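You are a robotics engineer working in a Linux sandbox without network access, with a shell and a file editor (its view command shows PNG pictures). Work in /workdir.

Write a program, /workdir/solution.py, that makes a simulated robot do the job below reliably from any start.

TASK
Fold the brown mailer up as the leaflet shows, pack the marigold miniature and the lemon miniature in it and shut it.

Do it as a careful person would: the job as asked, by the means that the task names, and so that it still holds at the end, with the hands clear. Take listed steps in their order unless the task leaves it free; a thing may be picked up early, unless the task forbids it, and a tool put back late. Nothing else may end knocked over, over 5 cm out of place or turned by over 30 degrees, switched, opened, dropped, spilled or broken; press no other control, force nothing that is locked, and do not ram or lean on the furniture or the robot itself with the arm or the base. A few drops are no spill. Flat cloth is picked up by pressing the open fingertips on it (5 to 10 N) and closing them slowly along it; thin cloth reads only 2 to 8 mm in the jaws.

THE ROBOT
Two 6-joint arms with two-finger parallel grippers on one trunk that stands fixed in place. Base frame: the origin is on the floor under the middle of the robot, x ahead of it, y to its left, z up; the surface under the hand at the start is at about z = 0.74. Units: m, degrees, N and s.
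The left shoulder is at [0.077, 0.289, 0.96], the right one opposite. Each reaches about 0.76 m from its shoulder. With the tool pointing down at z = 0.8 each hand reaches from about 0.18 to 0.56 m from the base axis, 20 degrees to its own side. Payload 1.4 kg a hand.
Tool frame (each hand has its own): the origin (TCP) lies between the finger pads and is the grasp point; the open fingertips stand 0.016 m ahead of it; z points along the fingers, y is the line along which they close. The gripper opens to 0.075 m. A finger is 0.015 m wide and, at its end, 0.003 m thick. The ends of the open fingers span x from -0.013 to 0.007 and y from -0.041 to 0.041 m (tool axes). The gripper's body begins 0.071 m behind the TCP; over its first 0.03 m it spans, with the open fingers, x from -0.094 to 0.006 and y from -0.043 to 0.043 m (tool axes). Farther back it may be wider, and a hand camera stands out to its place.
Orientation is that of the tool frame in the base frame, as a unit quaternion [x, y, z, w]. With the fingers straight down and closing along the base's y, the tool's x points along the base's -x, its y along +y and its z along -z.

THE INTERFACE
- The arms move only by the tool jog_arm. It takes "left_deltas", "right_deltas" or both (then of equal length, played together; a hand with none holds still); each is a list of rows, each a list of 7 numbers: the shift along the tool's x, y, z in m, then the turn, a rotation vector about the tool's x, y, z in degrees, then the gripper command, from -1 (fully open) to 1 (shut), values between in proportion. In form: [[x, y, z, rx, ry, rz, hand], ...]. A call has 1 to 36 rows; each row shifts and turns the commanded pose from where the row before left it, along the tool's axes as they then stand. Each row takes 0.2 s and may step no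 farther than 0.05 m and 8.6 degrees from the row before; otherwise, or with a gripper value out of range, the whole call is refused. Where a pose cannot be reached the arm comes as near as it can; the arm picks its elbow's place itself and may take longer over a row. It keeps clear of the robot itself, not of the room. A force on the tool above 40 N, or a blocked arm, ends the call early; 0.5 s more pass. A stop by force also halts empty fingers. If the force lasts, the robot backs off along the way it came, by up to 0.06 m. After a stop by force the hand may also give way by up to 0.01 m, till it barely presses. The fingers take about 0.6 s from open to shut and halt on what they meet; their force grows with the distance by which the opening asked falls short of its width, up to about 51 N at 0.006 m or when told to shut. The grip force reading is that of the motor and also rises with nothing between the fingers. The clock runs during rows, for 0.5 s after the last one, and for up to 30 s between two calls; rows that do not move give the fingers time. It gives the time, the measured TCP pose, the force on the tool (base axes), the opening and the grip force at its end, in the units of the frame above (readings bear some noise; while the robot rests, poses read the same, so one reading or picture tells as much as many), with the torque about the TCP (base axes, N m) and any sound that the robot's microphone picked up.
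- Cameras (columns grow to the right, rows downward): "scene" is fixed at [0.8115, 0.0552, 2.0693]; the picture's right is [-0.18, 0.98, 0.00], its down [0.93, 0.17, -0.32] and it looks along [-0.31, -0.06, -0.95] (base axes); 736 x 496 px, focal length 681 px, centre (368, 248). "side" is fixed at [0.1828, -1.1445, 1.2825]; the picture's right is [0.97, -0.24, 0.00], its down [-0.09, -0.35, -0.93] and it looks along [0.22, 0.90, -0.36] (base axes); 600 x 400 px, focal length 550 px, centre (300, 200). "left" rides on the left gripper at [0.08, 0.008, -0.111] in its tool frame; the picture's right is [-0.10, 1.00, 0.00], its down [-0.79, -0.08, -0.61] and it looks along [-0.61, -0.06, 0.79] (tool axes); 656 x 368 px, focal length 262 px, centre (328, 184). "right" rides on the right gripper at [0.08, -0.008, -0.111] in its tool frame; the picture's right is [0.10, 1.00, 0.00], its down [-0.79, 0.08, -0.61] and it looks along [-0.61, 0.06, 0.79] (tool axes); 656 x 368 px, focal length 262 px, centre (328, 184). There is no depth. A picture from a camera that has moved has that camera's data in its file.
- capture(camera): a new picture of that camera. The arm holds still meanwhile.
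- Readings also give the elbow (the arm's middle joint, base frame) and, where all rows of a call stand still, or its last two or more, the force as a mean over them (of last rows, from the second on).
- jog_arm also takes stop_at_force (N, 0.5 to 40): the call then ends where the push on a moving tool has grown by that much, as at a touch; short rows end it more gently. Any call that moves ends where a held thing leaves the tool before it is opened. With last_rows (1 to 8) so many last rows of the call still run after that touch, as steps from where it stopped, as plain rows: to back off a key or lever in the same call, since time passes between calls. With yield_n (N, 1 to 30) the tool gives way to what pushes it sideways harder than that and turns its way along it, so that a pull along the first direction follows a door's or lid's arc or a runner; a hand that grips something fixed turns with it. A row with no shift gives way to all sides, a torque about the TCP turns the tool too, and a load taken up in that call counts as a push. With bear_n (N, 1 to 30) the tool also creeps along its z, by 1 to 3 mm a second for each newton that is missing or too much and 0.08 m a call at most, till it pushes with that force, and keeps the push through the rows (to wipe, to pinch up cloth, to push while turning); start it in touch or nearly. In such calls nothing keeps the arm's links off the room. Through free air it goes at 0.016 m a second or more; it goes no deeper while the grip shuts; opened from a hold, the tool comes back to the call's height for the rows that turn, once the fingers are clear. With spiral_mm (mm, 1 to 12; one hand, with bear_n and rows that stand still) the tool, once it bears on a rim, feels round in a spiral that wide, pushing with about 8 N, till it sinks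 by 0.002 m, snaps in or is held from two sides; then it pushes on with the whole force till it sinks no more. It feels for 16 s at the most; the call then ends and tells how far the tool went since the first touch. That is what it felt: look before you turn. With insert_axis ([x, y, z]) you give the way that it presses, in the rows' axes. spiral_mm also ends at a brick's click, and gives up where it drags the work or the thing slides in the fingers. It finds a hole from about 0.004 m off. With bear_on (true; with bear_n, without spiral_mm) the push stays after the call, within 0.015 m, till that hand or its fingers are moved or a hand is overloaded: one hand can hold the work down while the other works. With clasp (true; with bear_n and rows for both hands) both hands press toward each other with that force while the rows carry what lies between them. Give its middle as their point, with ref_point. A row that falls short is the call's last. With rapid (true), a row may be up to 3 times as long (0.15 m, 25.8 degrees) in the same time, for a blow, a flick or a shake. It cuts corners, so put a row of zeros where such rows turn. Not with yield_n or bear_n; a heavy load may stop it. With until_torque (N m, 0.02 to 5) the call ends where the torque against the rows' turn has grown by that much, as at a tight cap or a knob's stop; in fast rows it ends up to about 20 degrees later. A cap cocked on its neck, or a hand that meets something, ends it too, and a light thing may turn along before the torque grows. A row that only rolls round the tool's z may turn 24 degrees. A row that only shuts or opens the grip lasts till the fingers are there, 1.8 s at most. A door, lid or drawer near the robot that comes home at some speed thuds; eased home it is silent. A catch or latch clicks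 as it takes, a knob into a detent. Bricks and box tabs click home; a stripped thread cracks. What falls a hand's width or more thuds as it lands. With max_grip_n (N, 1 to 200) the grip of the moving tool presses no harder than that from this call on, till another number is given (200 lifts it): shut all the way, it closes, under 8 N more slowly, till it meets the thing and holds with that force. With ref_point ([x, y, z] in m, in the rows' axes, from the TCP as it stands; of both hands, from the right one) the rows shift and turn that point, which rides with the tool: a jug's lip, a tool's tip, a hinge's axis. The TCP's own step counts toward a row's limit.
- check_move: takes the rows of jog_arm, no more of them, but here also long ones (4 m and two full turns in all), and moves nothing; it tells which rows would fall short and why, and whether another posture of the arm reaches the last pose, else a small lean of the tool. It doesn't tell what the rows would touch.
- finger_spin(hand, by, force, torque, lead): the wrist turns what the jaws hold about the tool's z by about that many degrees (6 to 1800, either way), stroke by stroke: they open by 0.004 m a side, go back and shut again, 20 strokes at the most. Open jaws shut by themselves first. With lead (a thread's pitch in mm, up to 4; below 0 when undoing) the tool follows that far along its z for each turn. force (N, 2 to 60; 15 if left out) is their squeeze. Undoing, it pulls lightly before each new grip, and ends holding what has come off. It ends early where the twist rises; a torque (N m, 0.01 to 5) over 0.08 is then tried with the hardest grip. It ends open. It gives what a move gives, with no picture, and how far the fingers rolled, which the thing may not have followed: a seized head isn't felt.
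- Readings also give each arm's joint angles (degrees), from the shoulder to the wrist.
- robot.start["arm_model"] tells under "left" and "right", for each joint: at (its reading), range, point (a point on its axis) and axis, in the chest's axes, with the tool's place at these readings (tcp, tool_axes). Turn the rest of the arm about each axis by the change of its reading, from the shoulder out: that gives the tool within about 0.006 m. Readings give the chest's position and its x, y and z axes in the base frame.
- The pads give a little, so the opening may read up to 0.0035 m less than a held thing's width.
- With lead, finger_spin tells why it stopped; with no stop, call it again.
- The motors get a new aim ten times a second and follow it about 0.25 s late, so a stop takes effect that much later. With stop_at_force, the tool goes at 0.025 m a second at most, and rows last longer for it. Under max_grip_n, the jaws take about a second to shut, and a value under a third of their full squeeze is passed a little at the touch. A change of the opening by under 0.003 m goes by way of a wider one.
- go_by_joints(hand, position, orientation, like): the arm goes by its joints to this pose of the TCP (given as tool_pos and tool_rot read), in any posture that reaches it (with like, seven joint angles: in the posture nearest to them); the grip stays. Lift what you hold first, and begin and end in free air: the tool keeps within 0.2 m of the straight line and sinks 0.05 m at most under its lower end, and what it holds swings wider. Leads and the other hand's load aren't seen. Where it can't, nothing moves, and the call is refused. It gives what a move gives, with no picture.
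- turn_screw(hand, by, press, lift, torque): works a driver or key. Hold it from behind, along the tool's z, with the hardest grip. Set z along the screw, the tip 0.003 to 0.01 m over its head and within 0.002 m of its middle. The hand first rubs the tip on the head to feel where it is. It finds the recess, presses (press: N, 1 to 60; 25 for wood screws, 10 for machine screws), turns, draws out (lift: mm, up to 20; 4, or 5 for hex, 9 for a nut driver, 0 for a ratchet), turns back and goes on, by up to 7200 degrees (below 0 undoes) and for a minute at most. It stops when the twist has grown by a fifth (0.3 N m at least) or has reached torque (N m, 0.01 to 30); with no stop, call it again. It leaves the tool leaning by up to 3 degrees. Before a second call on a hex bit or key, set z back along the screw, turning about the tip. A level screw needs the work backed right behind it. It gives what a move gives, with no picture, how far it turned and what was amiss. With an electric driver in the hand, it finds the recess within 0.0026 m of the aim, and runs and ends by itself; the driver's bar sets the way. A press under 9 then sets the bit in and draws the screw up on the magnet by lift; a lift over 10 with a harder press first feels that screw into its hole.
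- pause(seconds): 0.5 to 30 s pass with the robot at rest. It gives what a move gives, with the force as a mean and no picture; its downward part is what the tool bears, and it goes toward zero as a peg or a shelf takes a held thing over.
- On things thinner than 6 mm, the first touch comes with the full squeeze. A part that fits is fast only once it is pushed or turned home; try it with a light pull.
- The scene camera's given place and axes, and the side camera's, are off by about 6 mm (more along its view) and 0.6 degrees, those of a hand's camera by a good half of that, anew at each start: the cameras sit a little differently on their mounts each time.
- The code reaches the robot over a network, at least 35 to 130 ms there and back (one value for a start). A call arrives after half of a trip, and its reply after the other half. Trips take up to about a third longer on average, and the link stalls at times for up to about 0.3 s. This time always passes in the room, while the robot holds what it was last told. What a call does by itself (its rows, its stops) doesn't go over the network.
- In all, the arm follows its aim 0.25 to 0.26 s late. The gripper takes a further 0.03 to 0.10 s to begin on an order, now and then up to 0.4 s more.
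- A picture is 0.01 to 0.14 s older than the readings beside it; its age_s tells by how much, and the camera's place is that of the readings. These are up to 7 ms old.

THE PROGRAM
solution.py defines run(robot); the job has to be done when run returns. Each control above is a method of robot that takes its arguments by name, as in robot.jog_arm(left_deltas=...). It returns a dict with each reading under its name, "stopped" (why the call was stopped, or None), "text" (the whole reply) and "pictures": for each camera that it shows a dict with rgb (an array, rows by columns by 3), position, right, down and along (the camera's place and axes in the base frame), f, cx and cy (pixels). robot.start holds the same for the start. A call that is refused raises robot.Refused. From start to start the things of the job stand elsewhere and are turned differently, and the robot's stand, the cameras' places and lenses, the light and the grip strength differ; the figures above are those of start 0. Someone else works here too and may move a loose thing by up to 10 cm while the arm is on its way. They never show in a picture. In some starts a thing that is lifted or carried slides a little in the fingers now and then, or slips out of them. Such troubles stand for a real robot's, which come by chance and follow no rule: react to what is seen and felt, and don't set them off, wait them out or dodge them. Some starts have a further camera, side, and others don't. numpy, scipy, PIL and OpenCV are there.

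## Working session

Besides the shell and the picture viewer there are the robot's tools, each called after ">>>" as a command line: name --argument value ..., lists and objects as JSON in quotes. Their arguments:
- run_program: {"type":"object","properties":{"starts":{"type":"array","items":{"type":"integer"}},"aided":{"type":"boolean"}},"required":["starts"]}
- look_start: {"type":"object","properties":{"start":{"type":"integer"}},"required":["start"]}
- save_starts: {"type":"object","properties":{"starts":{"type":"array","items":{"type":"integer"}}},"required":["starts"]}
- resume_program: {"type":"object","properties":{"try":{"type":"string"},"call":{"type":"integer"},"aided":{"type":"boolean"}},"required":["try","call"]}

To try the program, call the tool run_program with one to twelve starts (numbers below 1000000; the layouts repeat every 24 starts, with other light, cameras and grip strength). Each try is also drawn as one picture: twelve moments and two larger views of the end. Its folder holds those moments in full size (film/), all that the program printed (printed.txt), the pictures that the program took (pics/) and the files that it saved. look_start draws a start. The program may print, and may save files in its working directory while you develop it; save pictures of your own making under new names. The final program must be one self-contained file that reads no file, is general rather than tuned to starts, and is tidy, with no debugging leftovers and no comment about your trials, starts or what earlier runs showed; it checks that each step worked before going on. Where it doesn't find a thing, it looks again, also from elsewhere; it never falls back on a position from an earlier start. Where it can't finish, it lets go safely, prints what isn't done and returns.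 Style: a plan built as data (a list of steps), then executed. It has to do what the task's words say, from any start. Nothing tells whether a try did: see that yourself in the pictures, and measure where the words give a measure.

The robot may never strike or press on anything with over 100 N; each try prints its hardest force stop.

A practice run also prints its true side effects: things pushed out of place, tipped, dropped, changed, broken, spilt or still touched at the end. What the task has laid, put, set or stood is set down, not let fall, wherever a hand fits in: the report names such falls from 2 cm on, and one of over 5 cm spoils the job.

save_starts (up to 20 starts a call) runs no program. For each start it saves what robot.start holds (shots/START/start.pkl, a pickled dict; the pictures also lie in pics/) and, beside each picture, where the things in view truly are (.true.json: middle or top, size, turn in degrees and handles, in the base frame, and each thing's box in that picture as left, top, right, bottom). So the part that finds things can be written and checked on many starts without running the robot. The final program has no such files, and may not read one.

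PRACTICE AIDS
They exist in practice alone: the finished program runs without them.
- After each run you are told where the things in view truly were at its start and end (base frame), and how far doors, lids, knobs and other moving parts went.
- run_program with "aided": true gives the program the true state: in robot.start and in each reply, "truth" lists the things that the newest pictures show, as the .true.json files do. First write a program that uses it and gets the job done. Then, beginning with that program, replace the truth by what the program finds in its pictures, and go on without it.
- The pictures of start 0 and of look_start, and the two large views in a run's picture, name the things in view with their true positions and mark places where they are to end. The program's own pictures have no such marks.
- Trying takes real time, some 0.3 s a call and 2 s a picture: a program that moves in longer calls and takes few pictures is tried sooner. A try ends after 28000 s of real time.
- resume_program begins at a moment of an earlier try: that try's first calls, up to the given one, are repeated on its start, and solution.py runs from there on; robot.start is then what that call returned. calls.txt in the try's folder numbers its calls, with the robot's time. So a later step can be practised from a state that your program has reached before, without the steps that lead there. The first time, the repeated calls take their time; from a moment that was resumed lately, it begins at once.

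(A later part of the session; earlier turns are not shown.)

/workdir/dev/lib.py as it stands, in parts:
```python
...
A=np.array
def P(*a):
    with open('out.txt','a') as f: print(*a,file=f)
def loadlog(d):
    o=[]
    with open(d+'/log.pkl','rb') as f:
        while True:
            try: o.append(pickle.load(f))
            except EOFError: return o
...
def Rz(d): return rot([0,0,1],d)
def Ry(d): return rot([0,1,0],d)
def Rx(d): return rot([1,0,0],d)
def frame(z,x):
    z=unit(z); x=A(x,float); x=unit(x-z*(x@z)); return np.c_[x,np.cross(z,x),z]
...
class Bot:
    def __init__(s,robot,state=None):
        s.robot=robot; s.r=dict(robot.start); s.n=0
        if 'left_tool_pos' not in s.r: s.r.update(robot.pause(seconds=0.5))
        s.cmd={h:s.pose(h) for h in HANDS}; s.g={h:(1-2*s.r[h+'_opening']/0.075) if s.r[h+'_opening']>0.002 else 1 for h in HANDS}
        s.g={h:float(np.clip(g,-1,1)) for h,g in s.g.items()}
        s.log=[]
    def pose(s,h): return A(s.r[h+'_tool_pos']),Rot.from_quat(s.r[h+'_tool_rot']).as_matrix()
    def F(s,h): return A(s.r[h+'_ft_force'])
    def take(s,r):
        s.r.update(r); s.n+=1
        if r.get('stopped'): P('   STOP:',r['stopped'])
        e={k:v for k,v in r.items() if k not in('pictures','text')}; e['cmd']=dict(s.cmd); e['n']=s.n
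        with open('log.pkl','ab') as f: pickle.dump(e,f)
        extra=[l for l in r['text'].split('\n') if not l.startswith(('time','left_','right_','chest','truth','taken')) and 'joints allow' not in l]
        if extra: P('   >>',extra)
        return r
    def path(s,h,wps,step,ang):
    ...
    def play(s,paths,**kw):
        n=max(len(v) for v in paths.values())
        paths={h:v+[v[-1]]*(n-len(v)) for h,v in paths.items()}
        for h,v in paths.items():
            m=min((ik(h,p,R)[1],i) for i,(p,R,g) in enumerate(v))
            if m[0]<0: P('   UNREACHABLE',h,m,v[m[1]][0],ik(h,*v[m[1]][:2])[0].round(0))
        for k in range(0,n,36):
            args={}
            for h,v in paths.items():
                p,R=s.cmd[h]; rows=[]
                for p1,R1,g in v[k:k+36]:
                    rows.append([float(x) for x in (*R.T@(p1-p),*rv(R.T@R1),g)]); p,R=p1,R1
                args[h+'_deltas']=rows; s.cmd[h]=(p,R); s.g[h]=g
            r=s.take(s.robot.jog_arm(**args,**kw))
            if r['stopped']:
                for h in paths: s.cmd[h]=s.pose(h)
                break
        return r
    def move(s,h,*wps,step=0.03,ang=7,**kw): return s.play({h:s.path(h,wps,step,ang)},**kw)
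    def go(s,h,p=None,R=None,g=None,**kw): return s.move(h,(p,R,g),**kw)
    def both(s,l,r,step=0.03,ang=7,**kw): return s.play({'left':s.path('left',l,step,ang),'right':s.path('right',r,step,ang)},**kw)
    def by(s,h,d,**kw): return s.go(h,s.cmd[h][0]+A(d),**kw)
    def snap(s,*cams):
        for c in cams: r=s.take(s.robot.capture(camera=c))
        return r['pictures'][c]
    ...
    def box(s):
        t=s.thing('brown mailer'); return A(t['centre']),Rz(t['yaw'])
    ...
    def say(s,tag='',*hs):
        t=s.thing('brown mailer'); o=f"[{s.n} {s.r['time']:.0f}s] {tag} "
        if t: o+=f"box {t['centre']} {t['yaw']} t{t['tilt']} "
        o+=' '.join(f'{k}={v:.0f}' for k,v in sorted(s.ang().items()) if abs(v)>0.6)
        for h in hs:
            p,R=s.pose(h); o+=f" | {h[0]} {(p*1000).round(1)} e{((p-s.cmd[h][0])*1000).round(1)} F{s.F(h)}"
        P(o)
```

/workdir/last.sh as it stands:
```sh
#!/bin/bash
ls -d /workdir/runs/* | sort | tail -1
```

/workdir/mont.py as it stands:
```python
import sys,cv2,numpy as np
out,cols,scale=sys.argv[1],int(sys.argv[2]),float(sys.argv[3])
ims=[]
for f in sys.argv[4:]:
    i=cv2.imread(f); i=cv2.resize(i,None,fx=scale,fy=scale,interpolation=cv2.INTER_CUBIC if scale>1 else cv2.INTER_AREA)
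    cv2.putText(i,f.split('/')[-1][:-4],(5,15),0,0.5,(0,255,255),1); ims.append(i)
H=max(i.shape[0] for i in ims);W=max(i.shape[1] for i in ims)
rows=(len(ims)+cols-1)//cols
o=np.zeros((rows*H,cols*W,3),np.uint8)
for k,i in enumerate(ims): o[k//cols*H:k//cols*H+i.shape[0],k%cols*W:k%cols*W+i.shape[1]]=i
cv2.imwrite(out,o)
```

View /workdir/v/a.jpg

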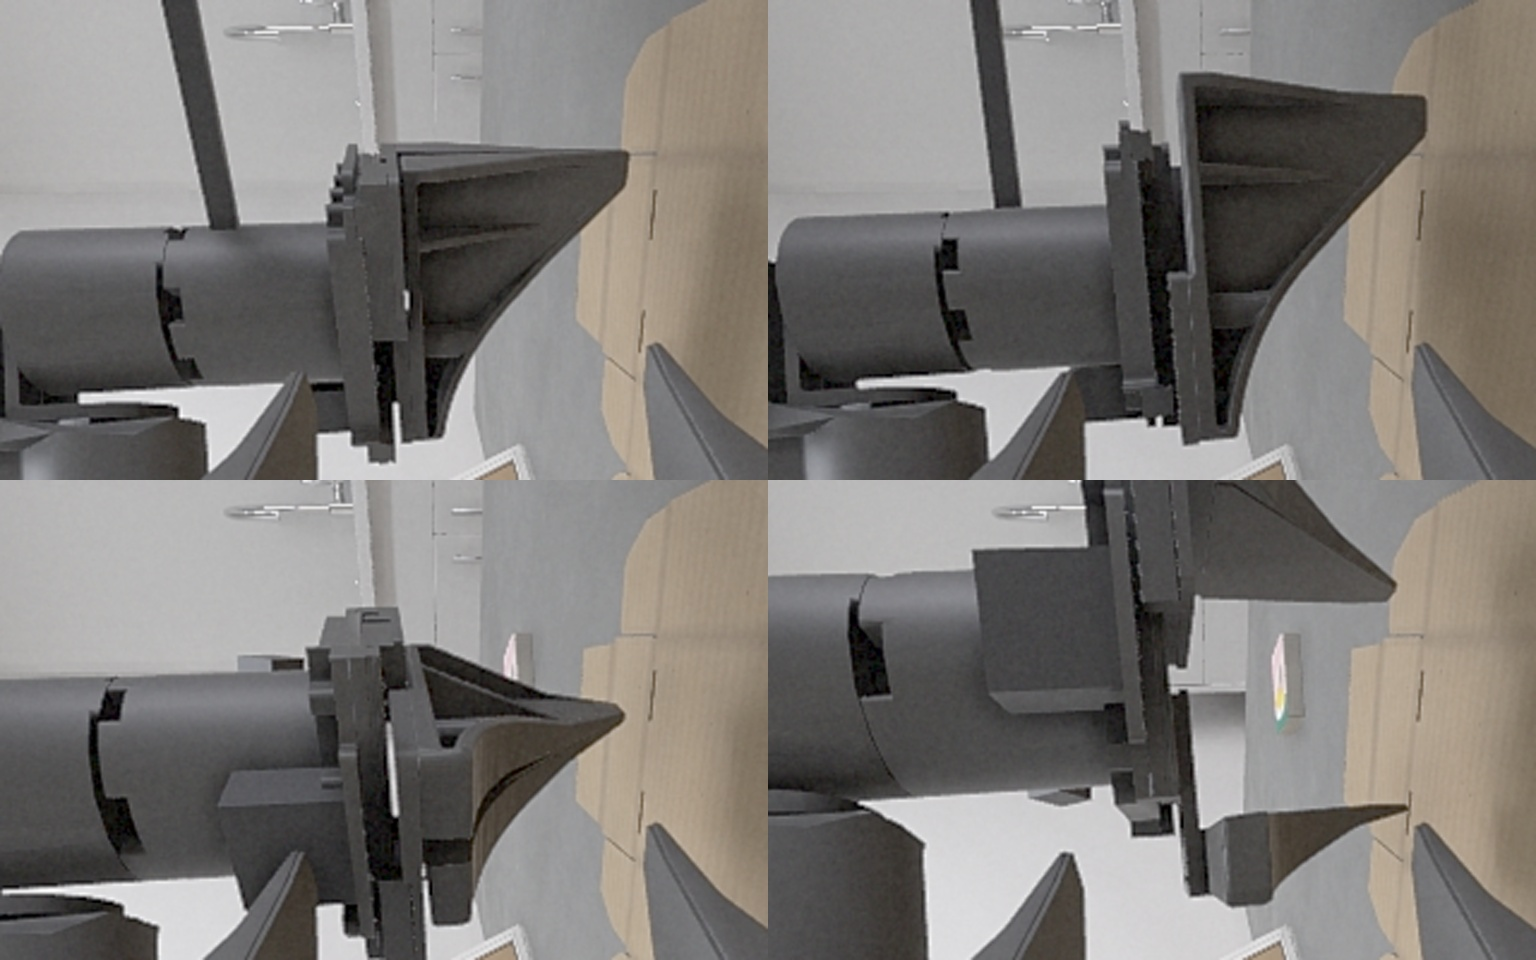

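```bash
cd /workdir
cat > solution.py <<'E'
import sys; sys.path.insert(0,'/workdir/dev')
from lib import *
def run(robot):
    b=Bot(robot)
    D=frame([0,0,-1],[-1,0,0])
    b.both([([0.3,0.4,0.95],D,1)],[([0.3,-0.4,0.95],D,1)])
    b.snap('scene'); c,B=b.box(); c[2]=0.74
    W=lambda u,v,z:c+B@A([u,v,z])/1000
    RL=frame([0.1,-0.6,-1],[-0.7,0.7,0])
    b.move('left',(W(-50,20,60),RL),(W(-50,20,30),),(W(-50,20,11),)); b.say('hold','left')
    def tip(u,v,z,be,ga):
        R=B@Rx(be)@Ry(ga)@frame([0,0,-1],[1,0,0])
        return W(u,v,z)-R@A([0,0,16])/1000,R
    b.move('right',tip(60,-125,60,-8,15),tip(60,-120,10,-8,15)); b.say('above','right')
    for z in np.arange(6,-14,-1.5):
        b.go('right',*tip(60,-120,z,-8,15))
        if b.F('right')[2]>4.5: break
    z0=z; b.say(f'z0 {z0}','right'); b.snap('right')
    b.move('right',tip(60,-92,z0+0.5,-8,15),step=0.005); b.say('pushed','right')
    for th in range(10,150,10):
        t=np.radians(th); r=42
        b.move('right',tip(60,-53.5-r*np.cos(t),z0+4+(53-11*min(1,th/50))*np.sin(t),-8+min(th,30),15),step=0.005); b.say(f'th{th}','right')
        if th in(30,60,90): b.snap('right')
    b.snap('side')
    b.move('right',tip(60,-100,90,10,15)); b.say('released','right')
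    for i in range(3): b.take(robot.pause(seconds=3)); b.say()
    b.snap('side')
E
```

```text
(no output)
```

>>> run_program --starts '[0]' --aided true

```text
start 0: the program ran to its end; ended at 45 s after 34 calls; force stops 0; side effects: mailer is still touched; picture: runs/010_start0/film.png
truly, at the start (base frame, m): brown mailer middle [0.407, 0.022, 0.741], turned -76.0 degrees; marigold miniature middle [0.483, 0.322, 0.748], turned -43.0 degrees; brown mailer inside top [0.411, 0.023, 0.742], turned -76.0 degrees; lemon miniature middle [0.482, -0.346, 0.748], turned 129.0 degrees; brown mailer left front ear middle [0.304, 0.111, 0.741], turned to -0.0 degrees (shut 90.0, open 0.0); brown mailer left outer wall middle [0.379, 0.136, 0.741], turned to -0.0 degrees (shut 90.0, open 0.0); brown mailer left wall top middle [0.372, 0.165, 0.741], turned to 0.0 degrees (shut 90.0, open 0.0); brown mailer left inner wall middle [0.365, 0.193, 0.741], turned to 0.0 degrees (shut 90.0, open 0.0); brown mailer front wall middle [0.329, 0.002, 0.741], turned to 0.0 degrees (shut 90.0, open 0.0); brown mailer left back ear middle [0.457, 0.149, 0.741], turned to 0.0 degrees (shut 90.0, open 0.0); brown mailer back wall middle [0.485, 0.041, 0.741], turned to -0.0 degrees (shut 90.0, open 0.0); brown mailer right front ear middle [0.358, -0.106, 0.741], turned to -0.0 degrees (shut 90.0, open 0.0); brown mailer left lid wing middle [0.539, 0.16, 0.741], turned to 0.0 degrees (shut 90.0, open 0.0); brown mailer right outer wall middle [0.436, -0.093, 0.741], turned to -0.0 degrees (shut 90.0, open 0.0); brown mailer lid middle [0.562, 0.061, 0.741], turned to -0.0 degrees (shut 90.0, open 0.0); brown mailer right wall top middle [0.443, -0.121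, 0.741], turned to 0.0 degrees (shut 90.0, open 0.0)
truly, at the end (base frame, m): brown mailer middle [0.408, 0.02, 0.741], turned -76.0 degrees; marigold miniature middle [0.483, 0.322, 0.748], turned -43.0 degrees; brown mailer inside top [0.412, 0.021, 0.742], turned -76.0 degrees; lemon miniature middle [0.482, -0.346, 0.748], turned 129.0 degrees; brown mailer left outer wall middle [0.378, 0.134, 0.741], turned to 0.0 degrees (shut 90.0, open 0.0); brown mailer left back ear middle [0.456, 0.147, 0.741], turned to 0.0 degrees (shut 90.0, open 0.0); brown mailer left wall top middle [0.371, 0.162, 0.741], turned to -0.0 degrees (shut 90.0, open 0.0); brown mailer back wall middle [0.486, 0.04, 0.741], turned to 0.0 degrees (shut 90.0, open 0.0); brown mailer left front ear middle [0.304, 0.108, 0.741], turned to 0.0 degrees (shut 90.0, open 0.0); brown mailer left inner wall middle [0.364, 0.19, 0.741], turned to -0.0 degrees (shut 90.0, open 0.0); brown mailer right front ear middle [0.359, -0.108, 0.741], turned to -0.0 degrees (shut 90.0, open 0.0); brown mailer front wall middle [0.33, 0.0, 0.741], turned to 0.9 degrees (shut 90.0, open 0.0); brown mailer left lid wing middle [0.539, 0.159, 0.741], turned to 0.0 degrees (shut 90.0, open 0.0); brown mailer right outer wall middle [0.437, -0.095, 0.741], turned to 0.1 degrees (shut 90.0, open 0.0); brown mailer lid middle [0.563, 0.059, 0.741], turned to -0.0 degrees (shut 90.0, open 0.0); brown mailer right wall top middle [0.445, -0.123, 0.741], turned to -0.0 degrees (shut 90.0, open 0.0)
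truly, parts that move: brown mailer left front ear turns from 90 (shut) to 0 (open) degrees: -0 at the start, -0 to -0 on the way, 0 at the end; brown mailer left outer wall turns from 90 (shut) to 0 (open) degrees: -0 at the start, -0 to -0 on the way, 0 at the end; brown mailer left wall top turns from 90 (shut) to 0 (open) degrees: 0 at the start, 0 to 0 on the way, -0 at the end; brown mailer left inner wall turns from 90 (shut) to 0 (open) degrees: 0 at the start, 0 to 0 on the way, -0 at the end; brown mailer front wall turns from 90 (shut) to 0 (open) degrees: 0 at the start, 0 to 1 on the way, 0.9 at the end; brown mailer left back ear turns from 90 (shut) to 0 (open) degrees: 0 at the start, 0 to 0 on the way, 0 at the end; brown mailer back wall turns from 90 (shut) to 0 (open) degrees: -0 at the start, -0 to -0 on the way, 0 at the end; brown mailer right front ear turns from 90 (shut) to 0 (open) degrees: -0 at the start, -0 to -0 on the way, -0 at the end
```

```bash
cd /workdir; R=$(./last.sh); cut -c1-220 $R/out.txt; P=$R/pics; python3 mont.py v/a.jpg 3 0.8 $(ls $P/*_right.png $P/*_side.png | grep -v 000_)
```

```text
[3 7s] hold box [0.407, 0.022, 0.741] -76.0 t0  | l [407.4  78.2 760.8] e[-6.9  2.8  9.8] F[-1.   9.2 25.8]
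[4 11s] above box [0.407, 0.022, 0.741] -76.0 t0  | r [305.7 -71.4 767.8] e[-2.5 -2.7  2.5] F[-0.2  0.3  2.3]
[9 15s] z0 0.0 box [0.407, 0.021, 0.741] -76.0 t0  | r [307.3 -69.1 758.1] e[-0.9 -0.4  2.8] F[-0.2 -0.4  6.2]
[11 17s] pushed box [0.408, 0.021, 0.741] -76.0 t0  | r [320.3 -67.5 758.3] e[-15.   -5.5   2.5] F[-9.8 -3.4  2.8]
[12 18s] th10 box [0.408, 0.021, 0.741] -76.0 t0 F=1 | r [324.7 -65.3 766.9] e[-5.2 -2.  -1.4] F[ 4.3  3.1 -2.8]
[13 19s] th20 box [0.408, 0.021, 0.741] -76.0 t0 F=1 | r [323.  -65.7 773.9] e[-6.2 -2.2 -1.8] F[ 3.8  2.2 -2.3]
[14 20s] th30 box [0.408, 0.021, 0.741] -76.0 t0 F=1 | r [323.  -66.1 777.6] e[-6.7 -2.7 -3.9] F[ 3.3  2.6 -3.3]
[16 21s] th40 box [0.408, 0.021, 0.741] -76.0 t0 F=1 | r [333.1 -60.3 785.2] e[-0.7  2.1 -1.5] F[ 0.2 -0.2 -3.8]
[17 22s] th50 box [0.408, 0.021, 0.741] -76.0 t0 F=1 | r [338.4 -58.1 789.7] e[-0.4  3.  -0.8] F[-1.2 -0.5 -3.5]
[18 23s] th60 box [0.408, 0.021, 0.741] -76.0 t0 F=1 | r [344.2 -57.8 794.2] e[-0.4  1.9 -0.5] F[-1.1  0.1 -2.4]
[20 25s] th70 box [0.408, 0.021, 0.741] -76.0 t0 F=1 | r [352.4 -55.9 799.4] e[1.3 2.2 1.6] F[-4.7 -2.6  1.1]
[21 26s] th80 box [0.408, 0.021, 0.741] -76.0 t0 F=1 | r [359.  -55.  801.1] e[1.1 1.3 1.4] F[-4.3 -2.8  1.3]
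[22 27s] th90 box [0.408, 0.021, 0.741] -76.0 t0 F=1 | r [365.6 -53.2 802.2] e[0.6 1.4 1.9] F[-4.4 -2.9  2.1]
[24 28s] th100 box [0.408, 0.02, 0.741] -76.0 t0 F=1 | r [373.1 -51.2 801.6] e[1.  1.6 1.9] F[-5.3 -3.3  1.2]
[25 29s] th110 box [0.408, 0.02, 0.741] -76.0 t0 F=1 | r [379.6 -49.8 799.8] e[0.7 1.3 2. ] F[-5.4 -2.8  1.7]
[26 30s] th120 box [0.408, 0.02, 0.741] -76.0 t0 F=1 | r [385.5 -48.7 796. ] e[0.1 0.8 1.3] F[-5.  -2.   1.3]
[27 31s] th130 box [0.408, 0.02, 0.741] -76.0 t0 F=1 | r [390.6 -47.5 791.6] e[-0.6  0.5  1.1] F[-4.6 -2.5  2.2]
[28 32s] th140 box [0.408, 0.02, 0.741] -76.0 t0 F=1 | r [394.2 -48.4 785.8] e[-2.  -1.6  0.5] F[-4.9 -2.9  2.3]
[30 34s] released box [0.408, 0.02, 0.741] -76.0 t0 F=1 | r [328.9 -62.1 844.7] e[ 6.   3.  -0.5] F[ 1.3  0.7 -2.8]
[31 37s]  box [0.408, 0.02, 0.741] -76.0 t0 F=1
[32 41s]  box [0.408, 0.02, 0.741] -76.0 t0 F=1
[33 44s]  box [0.408, 0.02, 0.741] -76.0 t0 F=1
```

View /workdir/v/a.jpg

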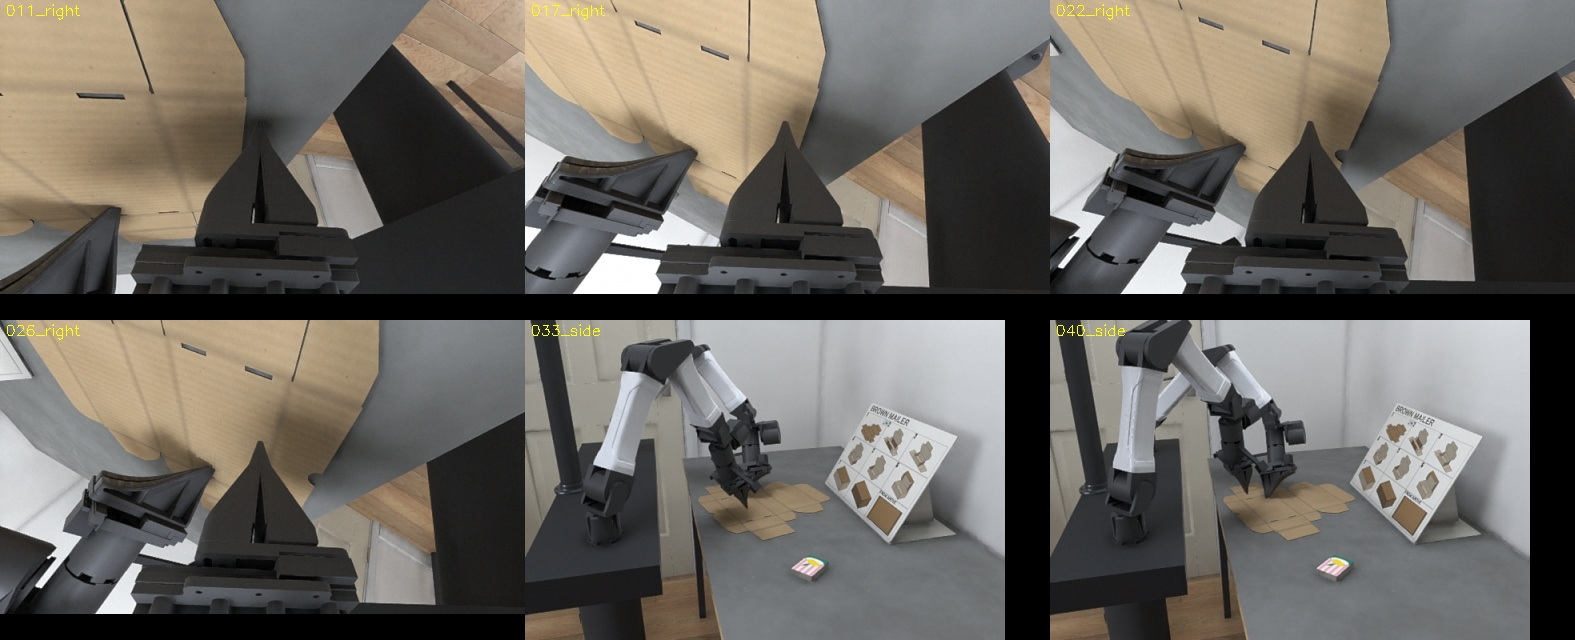

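```bash
cd /workdir; cat > top.py <<'E'
import pickle,numpy as np,cv2
def top(p,x0=0.1,x1=0.95,y0=-0.65,y1=0.65,res=0.005,z=0.74):
    X,Y=np.meshgrid(np.arange(x1,x0,-res),np.arange(y1,y0,-res),indexing='ij')
    d=np.stack([X,Y,np.full_like(X,z)],-1)-p['position']
    w=d@p['along']; u=p['cx']+p['f']*(d@p['right'])/w-0.5; v=p['cy']+p['f']*(d@p['down'])/w-0.5
    return cv2.remap(p['rgb'][...,::-1].copy(),u.astype('f4'),v.astype('f4'),cv2.INTER_LINEAR)
if __name__=='__main__':
    T=[]
    for s in range(24):
        d=pickle.load(open(f'shots/{s}/start.pkl','rb')); r=0.0035
        i=top(d['pictures']['scene'],res=r)
        for x in (0.2,0.3,0.7): cv2.line(i,(0,int((0.95-x)/r)),(400,int((0.95-x)/r)),(0,255,0),1)
        cv2.putText(i,str(s),(5,20),0,0.7,(0,0,255),2); T.append(i)
    cv2.imwrite('v/a.jpg',np.vstack([np.hstack(T[i:i+4]) for i in range(0,24,4)]))
E
python3 top.py
```

```text
(no output)
```

View /workdir/v/a.jpg

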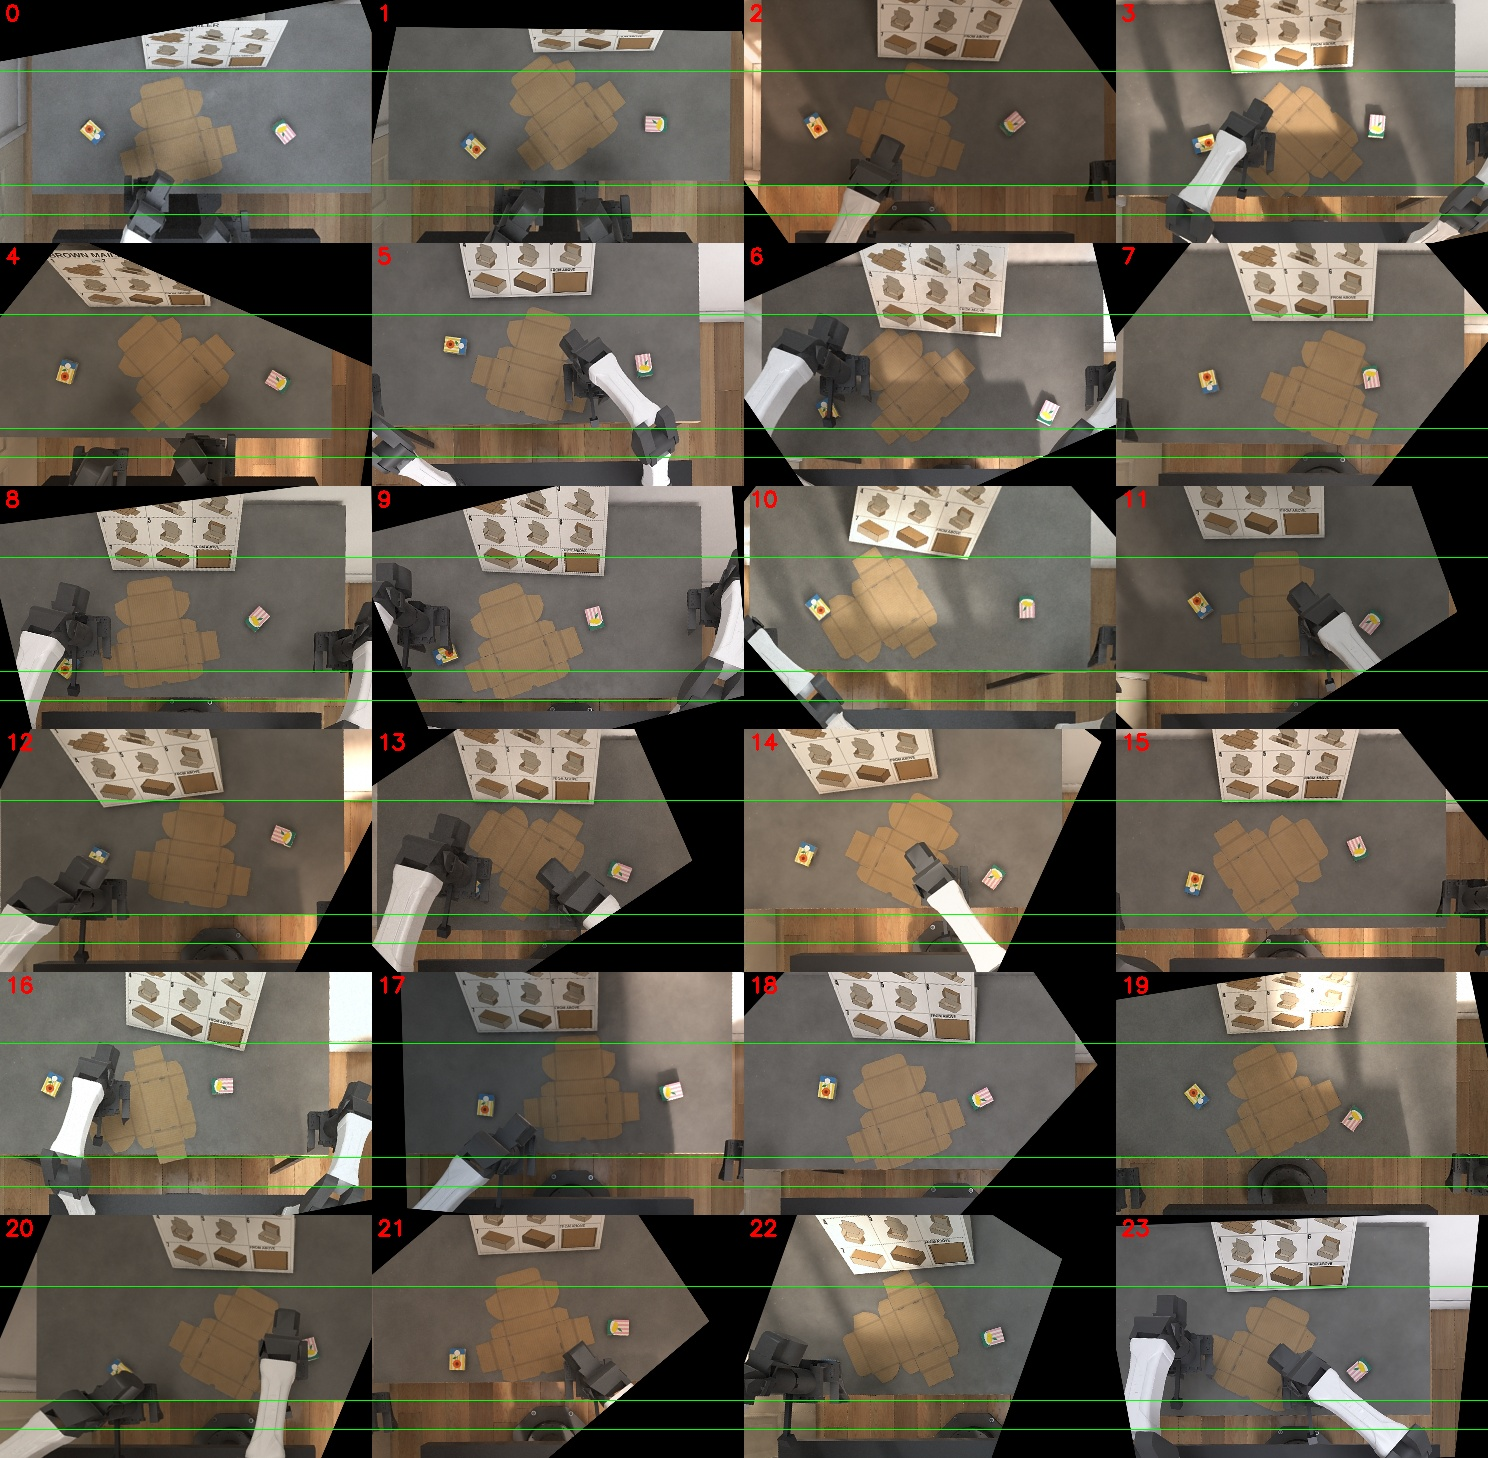

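```bash
cd /workdir; cat >> dev/lib.py <<'E'
D=frame([0,0,-1],[-1,0,0])
def touch(b,h,p,R,g=None,force=6,start=0.012,depth=0.012,step=0.002):
    "lower the TCP toward p until the upward force passes force"
    p=A(p,float); b.move(h,(p+[0,0,start+0.015],R,g),(p+[0,0,start],))
    z=start-0.005
    while z>-depth:
        b.go(h,p+[0,0,z]); f=b.F(h)[2]
        if f>force: break
        z-=step if f<4 else max(0.001,(force+0.5-f)/1800)
    return z
E
cat > solution.py <<'E'
import sys; sys.path.insert(0,'/workdir/dev')
from lib import *
def run(robot):
    b=Bot(robot)
    b.both([([0.3,0.4,0.95],D,-1)],[([0.3,-0.4,0.95],D,1)])
    b.snap('scene'); c,B=b.box(); c[2]=0.74
    W=lambda u,v,z:c+B@A([u,v,z])/1000
    R=B@frame([0,0,-1],[0,-1,0])
    b.go('left',W(-30,20,80),R)
    z=touch(b,'left',W(-30,20,18),R,force=7); b.say(f'touch {z}','left')
    c=A([0.335,0,0.74]); B=Rz(-90); R=B@frame([0,0,-1],[0,-1,0])
    b.go('left',W(-30,20,18)+[0,0,z],R,step=0.01,ang=2); b.say('dragged','left')
    b.take(robot.pause(seconds=1));  b.say('dragged','left')
    b.by('left',[0,0,0.03]); b.say('up','left')
    c,B=b.box(); c[2]=0.74
    RL=frame([0.1,-0.6,-1],[-0.7,0.7,0])
    touch(b,'left',W(-50,20,16),RL,g=1,force=10); b.say('hold','left')
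    def tip(u,v,z,be,ga):
        R=B@Rx(be)@Ry(ga)@frame([0,0,-1],[1,0,0])
        return W(u,v,z)-R@A([0,0,16])/1000,R
    b.move('right',tip(60,-130,60,35,20),tip(60,-130,-20,35,20),tip(60,-98,-15,35,20)); b.say('under','right'); b.snap('right','scene')
    for th,rel in ((10,0),(20,1),(30,1),(45,1),(60,1),(75,0),(90,1),(105,0),(120,1),(135,0),(150,1)):
        t=np.radians(th); r=38
        at=lambda t,r:tip(60,-53.5-r*np.cos(t)-4*np.sin(t),r*np.sin(t)-4*np.cos(t),35,20)
        if th>20: b.move('right',*[at(x,r) for x in np.linspace(max(0.2,t-0.9),t,6)],step=0.005)
        else: b.move('right',at(t,r),step=0.005)
        b.say(f'th{th}','right')
        if th in(30,90,150): b.snap('side','scene')
        if rel:
            b.move('right',*[at(x,r) for x in np.linspace(t,max(0.0,t-1.0),6)],step=0.005); b.say('   back','right')
    for i in range(3): b.take(robot.pause(seconds=5)); b.say()
    b.snap('side')
E
```

```text
(no output)
```

>>> run_program --starts '[0]' --aided true

```text
start 0: the program ran to its end; ended at 92 s after 48 calls; force stops 0; side effects: mailer is still touched; picture: runs/011_start0/film.png
truly, at the start (base frame, m): brown mailer middle [0.407, 0.022, 0.741], turned -76.0 degrees; marigold miniature middle [0.483, 0.322, 0.748], turned -43.0 degrees; brown mailer inside top [0.411, 0.023, 0.742], turned -76.0 degrees; lemon miniature middle [0.482, -0.346, 0.748], turned 129.0 degrees; brown mailer left front ear middle [0.304, 0.111, 0.741], turned to -0.0 degrees (shut 90.0, open 0.0); brown mailer left outer wall middle [0.379, 0.136, 0.741], turned to -0.0 degrees (shut 90.0, open 0.0); brown mailer left wall top middle [0.372, 0.165, 0.741], turned to 0.0 degrees (shut 90.0, open 0.0); brown mailer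 left inner wall middle [0.365, 0.193, 0.741], turned to 0.0 degrees (shut 90.0, open 0.0); brown mailer front wall middle [0.329, 0.002, 0.741], turned to 0.0 degrees (shut 90.0, open 0.0); brown mailer left back ear middle [0.457, 0.149, 0.741], turned to 0.0 degrees (shut 90.0, open 0.0); brown mailer back wall middle [0.485, 0.041, 0.741], turned to -0.0 degrees (shut 90.0, open 0.0); brown mailer right front ear middle [0.358, -0.106, 0.741], turned to -0.0 degrees (shut 90.0, open 0.0); brown mailer left lid wing middle [0.539, 0.16, 0.741], turned to 0.0 degrees (shut 90.0, open 0.0); brown mailer right outer wall middle [0.436, -0.093, 0.741], turned to -0.0 degrees (shut 90.0, open 0.0); brown mailer lid middle [0.562, 0.061, 0.741], turned to -0.0 degrees (shut 90.0, open 0.0); brown mailer right wall top middle [0.443, -0.121, 0.741], turned to 0.0 degrees (shut 90.0, open 0.0)
truly, at the end (base frame, m): brown mailer middle [0.356, -0.002, 0.741], turned -81.0 degrees; marigold miniature middle [0.483, 0.322, 0.748], turned -43.0 degrees; brown mailer inside top [0.36, -0.001, 0.742], turned -81.0 degrees; lemon miniature middle [0.482, -0.346, 0.748], turned 129.0 degrees; brown mailer left outer wall middle [0.337, 0.115, 0.741], turned to 0.0 degrees (shut 90.0, open 0.0); brown mailer left back ear middle [0.416, 0.121, 0.741], turned to 0.0 degrees (shut 90.0, open 0.0); brown mailer back wall middle [0.436, 0.011, 0.741], turned to 0.0 degrees (shut 90.0, open 0.0); brown mailer left wall top middle [0.333, 0.144, 0.741], turned to 0.0 degrees (shut 90.0, open 0.0); brown mailer left inner wall middle [0.328, 0.172, 0.741], turned to -0.0 degrees (shut 90.0, open 0.0); brown mailer left front ear middle [0.26, 0.096, 0.741], turned to 0.0 degrees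 (shut 90.0, open 0.0); brown mailer front wall middle [0.277, -0.015, 0.741], turned to 0.1 degrees (shut 90.0, open 0.0); brown mailer right front ear middle [0.296, -0.125, 0.741], turned to -0.0 degrees (shut 90.0, open 0.0); brown mailer left lid wing middle [0.499, 0.125, 0.741], turned to 0.0 degrees (shut 90.0, open 0.0); brown mailer lid middle [0.514, 0.024, 0.741], turned to -0.0 degrees (shut 90.0, open 0.0); brown mailer right outer wall middle [0.375, -0.118, 0.741], turned to 0.0 degrees (shut 90.0, open 0.0); brown mailer right wall top middle [0.38, -0.147, 0.741], turned to -0.0 degrees (shut 90.0, open 0.0)
truly, parts that move: brown mailer left front ear turns from 90 (shut) to 0 (open) degrees: -0 at the start, -0 to -0 on the way, 0 at the end; brown mailer left outer wall turns from 90 (shut) to 0 (open) degrees: -0 at the start, -0 to -0 on the way, 0 at the end; brown mailer left wall top turns from 90 (shut) to 0 (open) degrees: 0 at the start, 0 to 0 on the way, 0 at the end; brown mailer left inner wall turns from 90 (shut) to 0 (open) degrees: 0 at the start, 0 to 0 on the way, -0 at the end; brown mailer front wall turns from 90 (shut) to 0 (open) degrees: 0 at the start, 0 to 0.1 on the way, 0.1 at the end; brown mailer left back ear turns from 90 (shut) to 0 (open) degrees: 0 at the start, 0 to 0 on the way, 0 at the end; brown mailer back wall turns from 90 (shut) to 0 (open) degrees: -0 at the start, -0 to -0 on the way, 0 at the end; brown mailer right front ear turns from 90 (shut) to 0 (open) degrees: -0 at the start, -0 to -0 on the way, -0 at the end
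```

```bash
cd /workdir; R=$(./last.sh); cut -c1-220 $R/out.txt; P=$R/pics; python3 mont.py v/a.jpg 3 0.8 $(ls $P/*_right.png $P/*_side.png | grep -v 000_)
```

```text
[11 13s] touch -0.0032222222222222227 box [0.407, 0.022, 0.741] -76.0 t0  | l [418.6  55.  759.8] e[-0.5 -0.9  5. ] F[ 1.3 -0.1  7.3]
[12 15s] dragged box [0.358, 0.0, 0.741] -81.0 t0  | l [369.1  25.9 760.3] e[14.1 -4.1  5.5] F[ 7.2  0.1 11. ]
[13 17s] dragged box [0.358, -0.001, 0.741] -81.0 t0  | l [368.9  25.7 760.3] e[13.9 -4.3  5.5] F[ 7.2  0.2 11. ]
[14 18s] up box [0.356, -0.001, 0.741] -81.0 t0  | l [357.5  29.3 781.4] e[ 2.5 -0.7 -3.4] F[ 1.1 -0.1 -2.2]
[17 22s] hold box [0.356, -0.001, 0.741] -81.0 t0  | l [366.7  51.4 765.7] e[-1.2 -0.1  4.2] F[-3.3  2.5 10.1]
   >> ["right hand out of reach, approached as far as the arm can: row 16 (row 16: the arm would meet the robot's body; short by 0.018 m and 6.0 degrees)"]
[18 26s] under box [0.356, -0.001, 0.741] -81.0 t0  | r [ 229.8 -106.   817.3] e[-31.1 -23.7  80. ] F[ 0.9 -1.1  4.7]
[21 28s] th10 box [0.356, -0.001, 0.741] -81.0 t0  | r [ 240.3 -101.8  836.7] e[-26.9 -20.5  81.7] F[-1.4  0.6 -5.2]
[22 29s] th20 box [0.356, -0.001, 0.741] -81.0 t0  | r [ 242.  -101.5  843.4] e[-26.3 -20.3  81.8] F[-0.5  1.4 -5.3]
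[23 30s]    back box [0.356, -0.001, 0.741] -81.0 t0  | r [ 238.9 -105.   830.3] e[-28.5 -23.7  82. ] F[-0.6 -0.6  3.2]
[24 32s] th30 box [0.356, -0.001, 0.741] -81.0 t0  | r [ 244.2 -101.5  850.1] e[-26.2 -20.7  82.2] F[-0.7  1.  -3.9]
[27 35s]    back box [0.356, -0.001, 0.741] -81.0 t0  | r [ 238.5 -105.3  828.6] e[-28.9 -24.   80.3] F[ 1.1 -1.2  3.6]
[28 37s] th45 box [0.356, -0.001, 0.741] -81.0 t0  | r [ 250.3 -101.8  857.3] e[-25.3 -21.8  80.9] F[-1.1  1.6 -4. ]
[29 40s]    back box [0.356, -0.001, 0.741] -81.0 t0  | r [ 238.4 -104.   829.5] e[-29.  -22.7  81.2] F[ 0.9 -0.2  3.8]
[30 42s] th60 box [0.356, -0.001, 0.741] -81.0 t0  | r [ 257.4 -101.6  863.9] e[-25.3 -22.7  80.7] F[-1.6  1.2 -5.4]
[31 45s]    back box [0.356, -0.001, 0.741] -81.0 t0  | r [ 238.  -104.2  831. ] e[-29.2 -22.8  80.9] F[ 0.8 -1.2  4. ]
[32 49s] th75 box [0.356, -0.001, 0.741] -81.0 t0  | r [ 266.8 -101.1  869.4] e[-24.6 -23.6  81.4] F[-3.3 -3.2 -1.3]
[33 52s] th90 box [0.356, -0.001, 0.741] -81.0 t0  | r [ 275.1 -101.4  869.8] e[-25.8 -25.4  79.5] F[-3.2 -2.6 -1.4]
[36 55s]    back box [0.356, -0.001, 0.741] -81.0 t0  | r [ 243.3 -103.6  850.1] e[-27.9 -22.9  80.6] F[ 0.8 -2.2  3.8]
[37 59s] th105 box [0.356, -0.001, 0.741] -81.0 t0  | r [ 284.9 -102.   869.6] e[-25.9 -27.5  79.5] F[-3.4 -2.9 -0.1]
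[38 62s] th120 box [0.356, -0.001, 0.741] -81.0 t0  | r [ 293.  -102.9  865.1] e[-27.2 -29.9  77.9] F[-4.7 -3.2  0.2]
[39 65s]    back box [0.356, -0.001, 0.741] -81.0 t0  | r [258.5 -99.7 865.5] e[-25.7 -21.   81.2] F[ 3.2  4.2 -0.9]
[40 68s] th135 box [0.356, -0.002, 0.741] -81.0 t0  | r [ 301.  -103.   859.1] e[-27.6 -31.4  77.1] F[-3.4 -3.   0.5]
[41 72s] th150 box [0.356, -0.002, 0.741] -81.0 t0  | r [ 307.1 -101.2  851.7] e[-28.3 -30.7  76.9] F[-3.7 -1.6  1.7]
[44 75s]    back box [0.356, -0.002, 0.741] -81.0 t0  | r [278.9 -97.4 871.8] e[-23.8 -21.7  81.3] F[ 2.9  2.6 -0.8]
[45 81s]  box [0.356, -0.002, 0.741] -81.0 t0 
[46 86s]  box [0.356, -0.002, 0.741] -81.0 t0 
[47 92s]  box [0.356, -0.002, 0.741] -81.0 t0 
```

View /workdir/v/a.jpg

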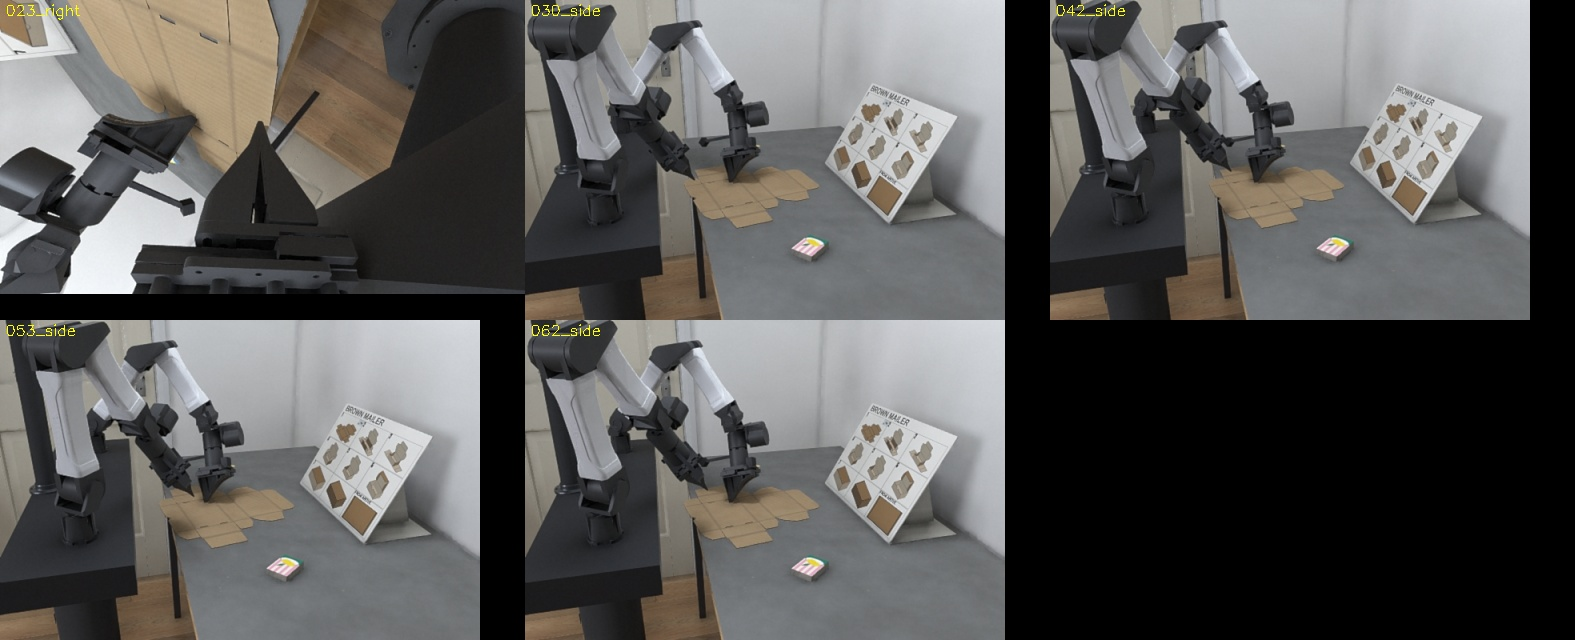

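```bash
cd /workdir; python3 - <<'E'
s=open('dev/lib.py').read()
s=s.replace("""        s.log=[]
""","""        if state:
            run,n=state; e=[e for e in loadlog('/workdir/runs/'+run) if e['n']==n][0]; s.cmd=e['cmd']; s.n=n
            if 'g' in e: s.g=e['g']
""").replace("e['n']=s.n","e['n']=s.n; e['g']=dict(s.g)")
s=s.replace("""            if r['stopped']:
""","""            if r['stopped'] or 'out of reach' in r['text']:
""")
open('dev/lib.py','w').write(s)
E
cat > solution.py <<'E'
import sys; sys.path.insert(0,'/workdir/dev')
from lib import *
def run(robot):
    b=Bot(robot,('011_start0',17))
    b.snap('scene')
    c,B=b.box(); c[2]=0.74
    W=lambda u,v,z:c+B@A([u,v,z])/1000
    def tip(u,v,z,be,ga):
        R=B@Rx(be)@Ry(ga)@frame([0,0,-1],[1,0,0])
        return W(u,v,z)-R@A([0,0,16])/1000,R
    U=30
    b.move('right',tip(U,-135,60,15,30),tip(U,-135,-25,15,30),tip(U,-98,-22,15,30)); b.say('under','right'); b.snap('right','scene')
    for th,rel in ((0,0),(10,0),(20,0),(30,1),(45,1),(60,1),(75,0),(90,1),(105,0),(120,1),(135,0),(150,1)):
        t=np.radians(th); r=40
        at=lambda t,r:tip(U,-53.5-r*np.cos(t)-6*np.sin(t),r*np.sin(t)-6*np.cos(t),15,30)
        if th>30: b.move('right',*[at(x,r) for x in np.linspace(max(0.3,t-0.9),t,6)],step=0.005)
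        else: b.move('right',at(t,r),step=0.005)
        b.say(f'th{th}','right')
        if th in(30,90,150): b.snap('side','scene')
        if rel:
            x=max(0.15,t-1.0)
            b.move('right',*[at(x,r) for x in np.linspace(t,x,6)],at(x,r+(20 if th<70 else 0)),step=0.005); b.say('   back','right')
    for i in range(3): b.take(robot.pause(seconds=5)); b.say()
    b.snap('side')
E
```

```text
(no output)
```

>>> resume_program --try "011_start0" --call 17 --aided true

```text
start 0: the program ran to its end; ended at 97 s after 32 calls; force stops 0; side effects: mailer is still touched; picture: runs/012_start0/film.png
truly, at the start (base frame, m): brown mailer middle [0.407, 0.022, 0.741], turned -76.0 degrees; marigold miniature middle [0.483, 0.322, 0.748], turned -43.0 degrees; brown mailer inside top [0.411, 0.023, 0.742], turned -76.0 degrees; lemon miniature middle [0.482, -0.346, 0.748], turned 129.0 degrees; brown mailer left front ear middle [0.304, 0.111, 0.741], turned to -0.0 degrees (shut 90.0, open 0.0); brown mailer left outer wall middle [0.379, 0.136, 0.741], turned to -0.0 degrees (shut 90.0, open 0.0); brown mailer left wall top middle [0.372, 0.165, 0.741], turned to 0.0 degrees (shut 90.0, open 0.0); brown mailer left inner wall middle [0.365, 0.193, 0.741], turned to 0.0 degrees (shut 90.0, open 0.0); brown mailer front wall middle [0.329, 0.002, 0.741], turned to 0.0 degrees (shut 90.0, open 0.0); brown mailer left back ear middle [0.457, 0.149, 0.741], turned to 0.0 degrees (shut 90.0, open 0.0); brown mailer back wall middle [0.485, 0.041, 0.741], turned to -0.0 degrees (shut 90.0, open 0.0); brown mailer right front ear middle [0.358, -0.106, 0.741], turned to -0.0 degrees (shut 90.0, open 0.0); brown mailer left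 lid wing middle [0.539, 0.16, 0.741], turned to 0.0 degrees (shut 90.0, open 0.0); brown mailer right outer wall middle [0.436, -0.093, 0.741], turned to -0.0 degrees (shut 90.0, open 0.0); brown mailer lid middle [0.562, 0.061, 0.741], turned to -0.0 degrees (shut 90.0, open 0.0); brown mailer right wall top middle [0.443, -0.121, 0.741], turned to 0.0 degrees (shut 90.0, open 0.0)
truly, at the end (base frame, m): brown mailer middle [0.354, -0.002, 0.741], turned -82.0 degrees; marigold miniature middle [0.483, 0.322, 0.748], turned -43.0 degrees; brown mailer inside top [0.358, -0.002, 0.742], turned -82.0 degrees; lemon miniature middle [0.482, -0.346, 0.748], turned 129.0 degrees; brown mailer left outer wall middle [0.338, 0.115, 0.741], turned to 0.0 degrees (shut 90.0, open 0.0); brown mailer front wall middle [0.275, -0.014, 0.741], turned to 0.0 degrees (shut 90.0, open 0.0); brown mailer left back ear middle [0.417, 0.119, 0.741], turned to 0.0 degrees (shut 90.0, open 0.0); brown mailer back wall middle [0.434, 0.009, 0.741], turned to 0.0 degrees (shut 90.0, open 0.0); brown mailer left wall top middle [0.334, 0.144, 0.741], turned to -0.0 degrees (shut 90.0, open 0.0); brown mailer right front ear middle [0.292, -0.124, 0.741], turned to 0.1 degrees (shut 90.0, open 0.0); brown mailer right outer wall middle [0.371, -0.119, 0.741], turned to 0.0 degrees (shut 90.0, open 0.0); brown mailer left inner wall middle [0.329, 0.172, 0.741], turned to -0.0 degrees (shut 90.0, open 0.0); brown mailer left front ear middle [0.26, 0.097, 0.741], turned to 0.0 degrees (shut 90.0, open 0.0); brown mailer right wall top middle [0.375, -0.148, 0.741], turned to -0.0 degrees (shut 90.0, open 0.0); brown mailer left lid wing middle [0.5, 0.122, 0.741], turned to 0.0 degrees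 (shut 90.0, open 0.0); brown mailer lid middle [0.513, 0.02, 0.741], turned to -0.0 degrees (shut 90.0, open 0.0)
truly, parts that move: brown mailer left front ear turns from 90 (shut) to 0 (open) degrees: -0 at the start, -0 to -0 on the way, 0 at the end; brown mailer left outer wall turns from 90 (shut) to 0 (open) degrees: -0 at the start, -0 to -0 on the way, 0 at the end; brown mailer left wall top turns from 90 (shut) to 0 (open) degrees: 0 at the start, 0 to 0 on the way, -0 at the end; brown mailer left inner wall turns from 90 (shut) to 0 (open) degrees: 0 at the start, 0 to 0 on the way, -0 at the end; brown mailer front wall turns from 90 (shut) to 0 (open) degrees: 0 at the start, 0 to 0.1 on the way, 0 at the end; brown mailer left back ear turns from 90 (shut) to 0 (open) degrees: 0 at the start, 0 to 0 on the way, 0 at the end; brown mailer back wall turns from 90 (shut) to 0 (open) degrees: -0 at the start, -0 to -0 on the way, 0 at the end; brown mailer right front ear turns from 90 (shut) to 0 (open) degrees: -0 at the start, -0 to 0.1 on the way, 0.1 at the end
```

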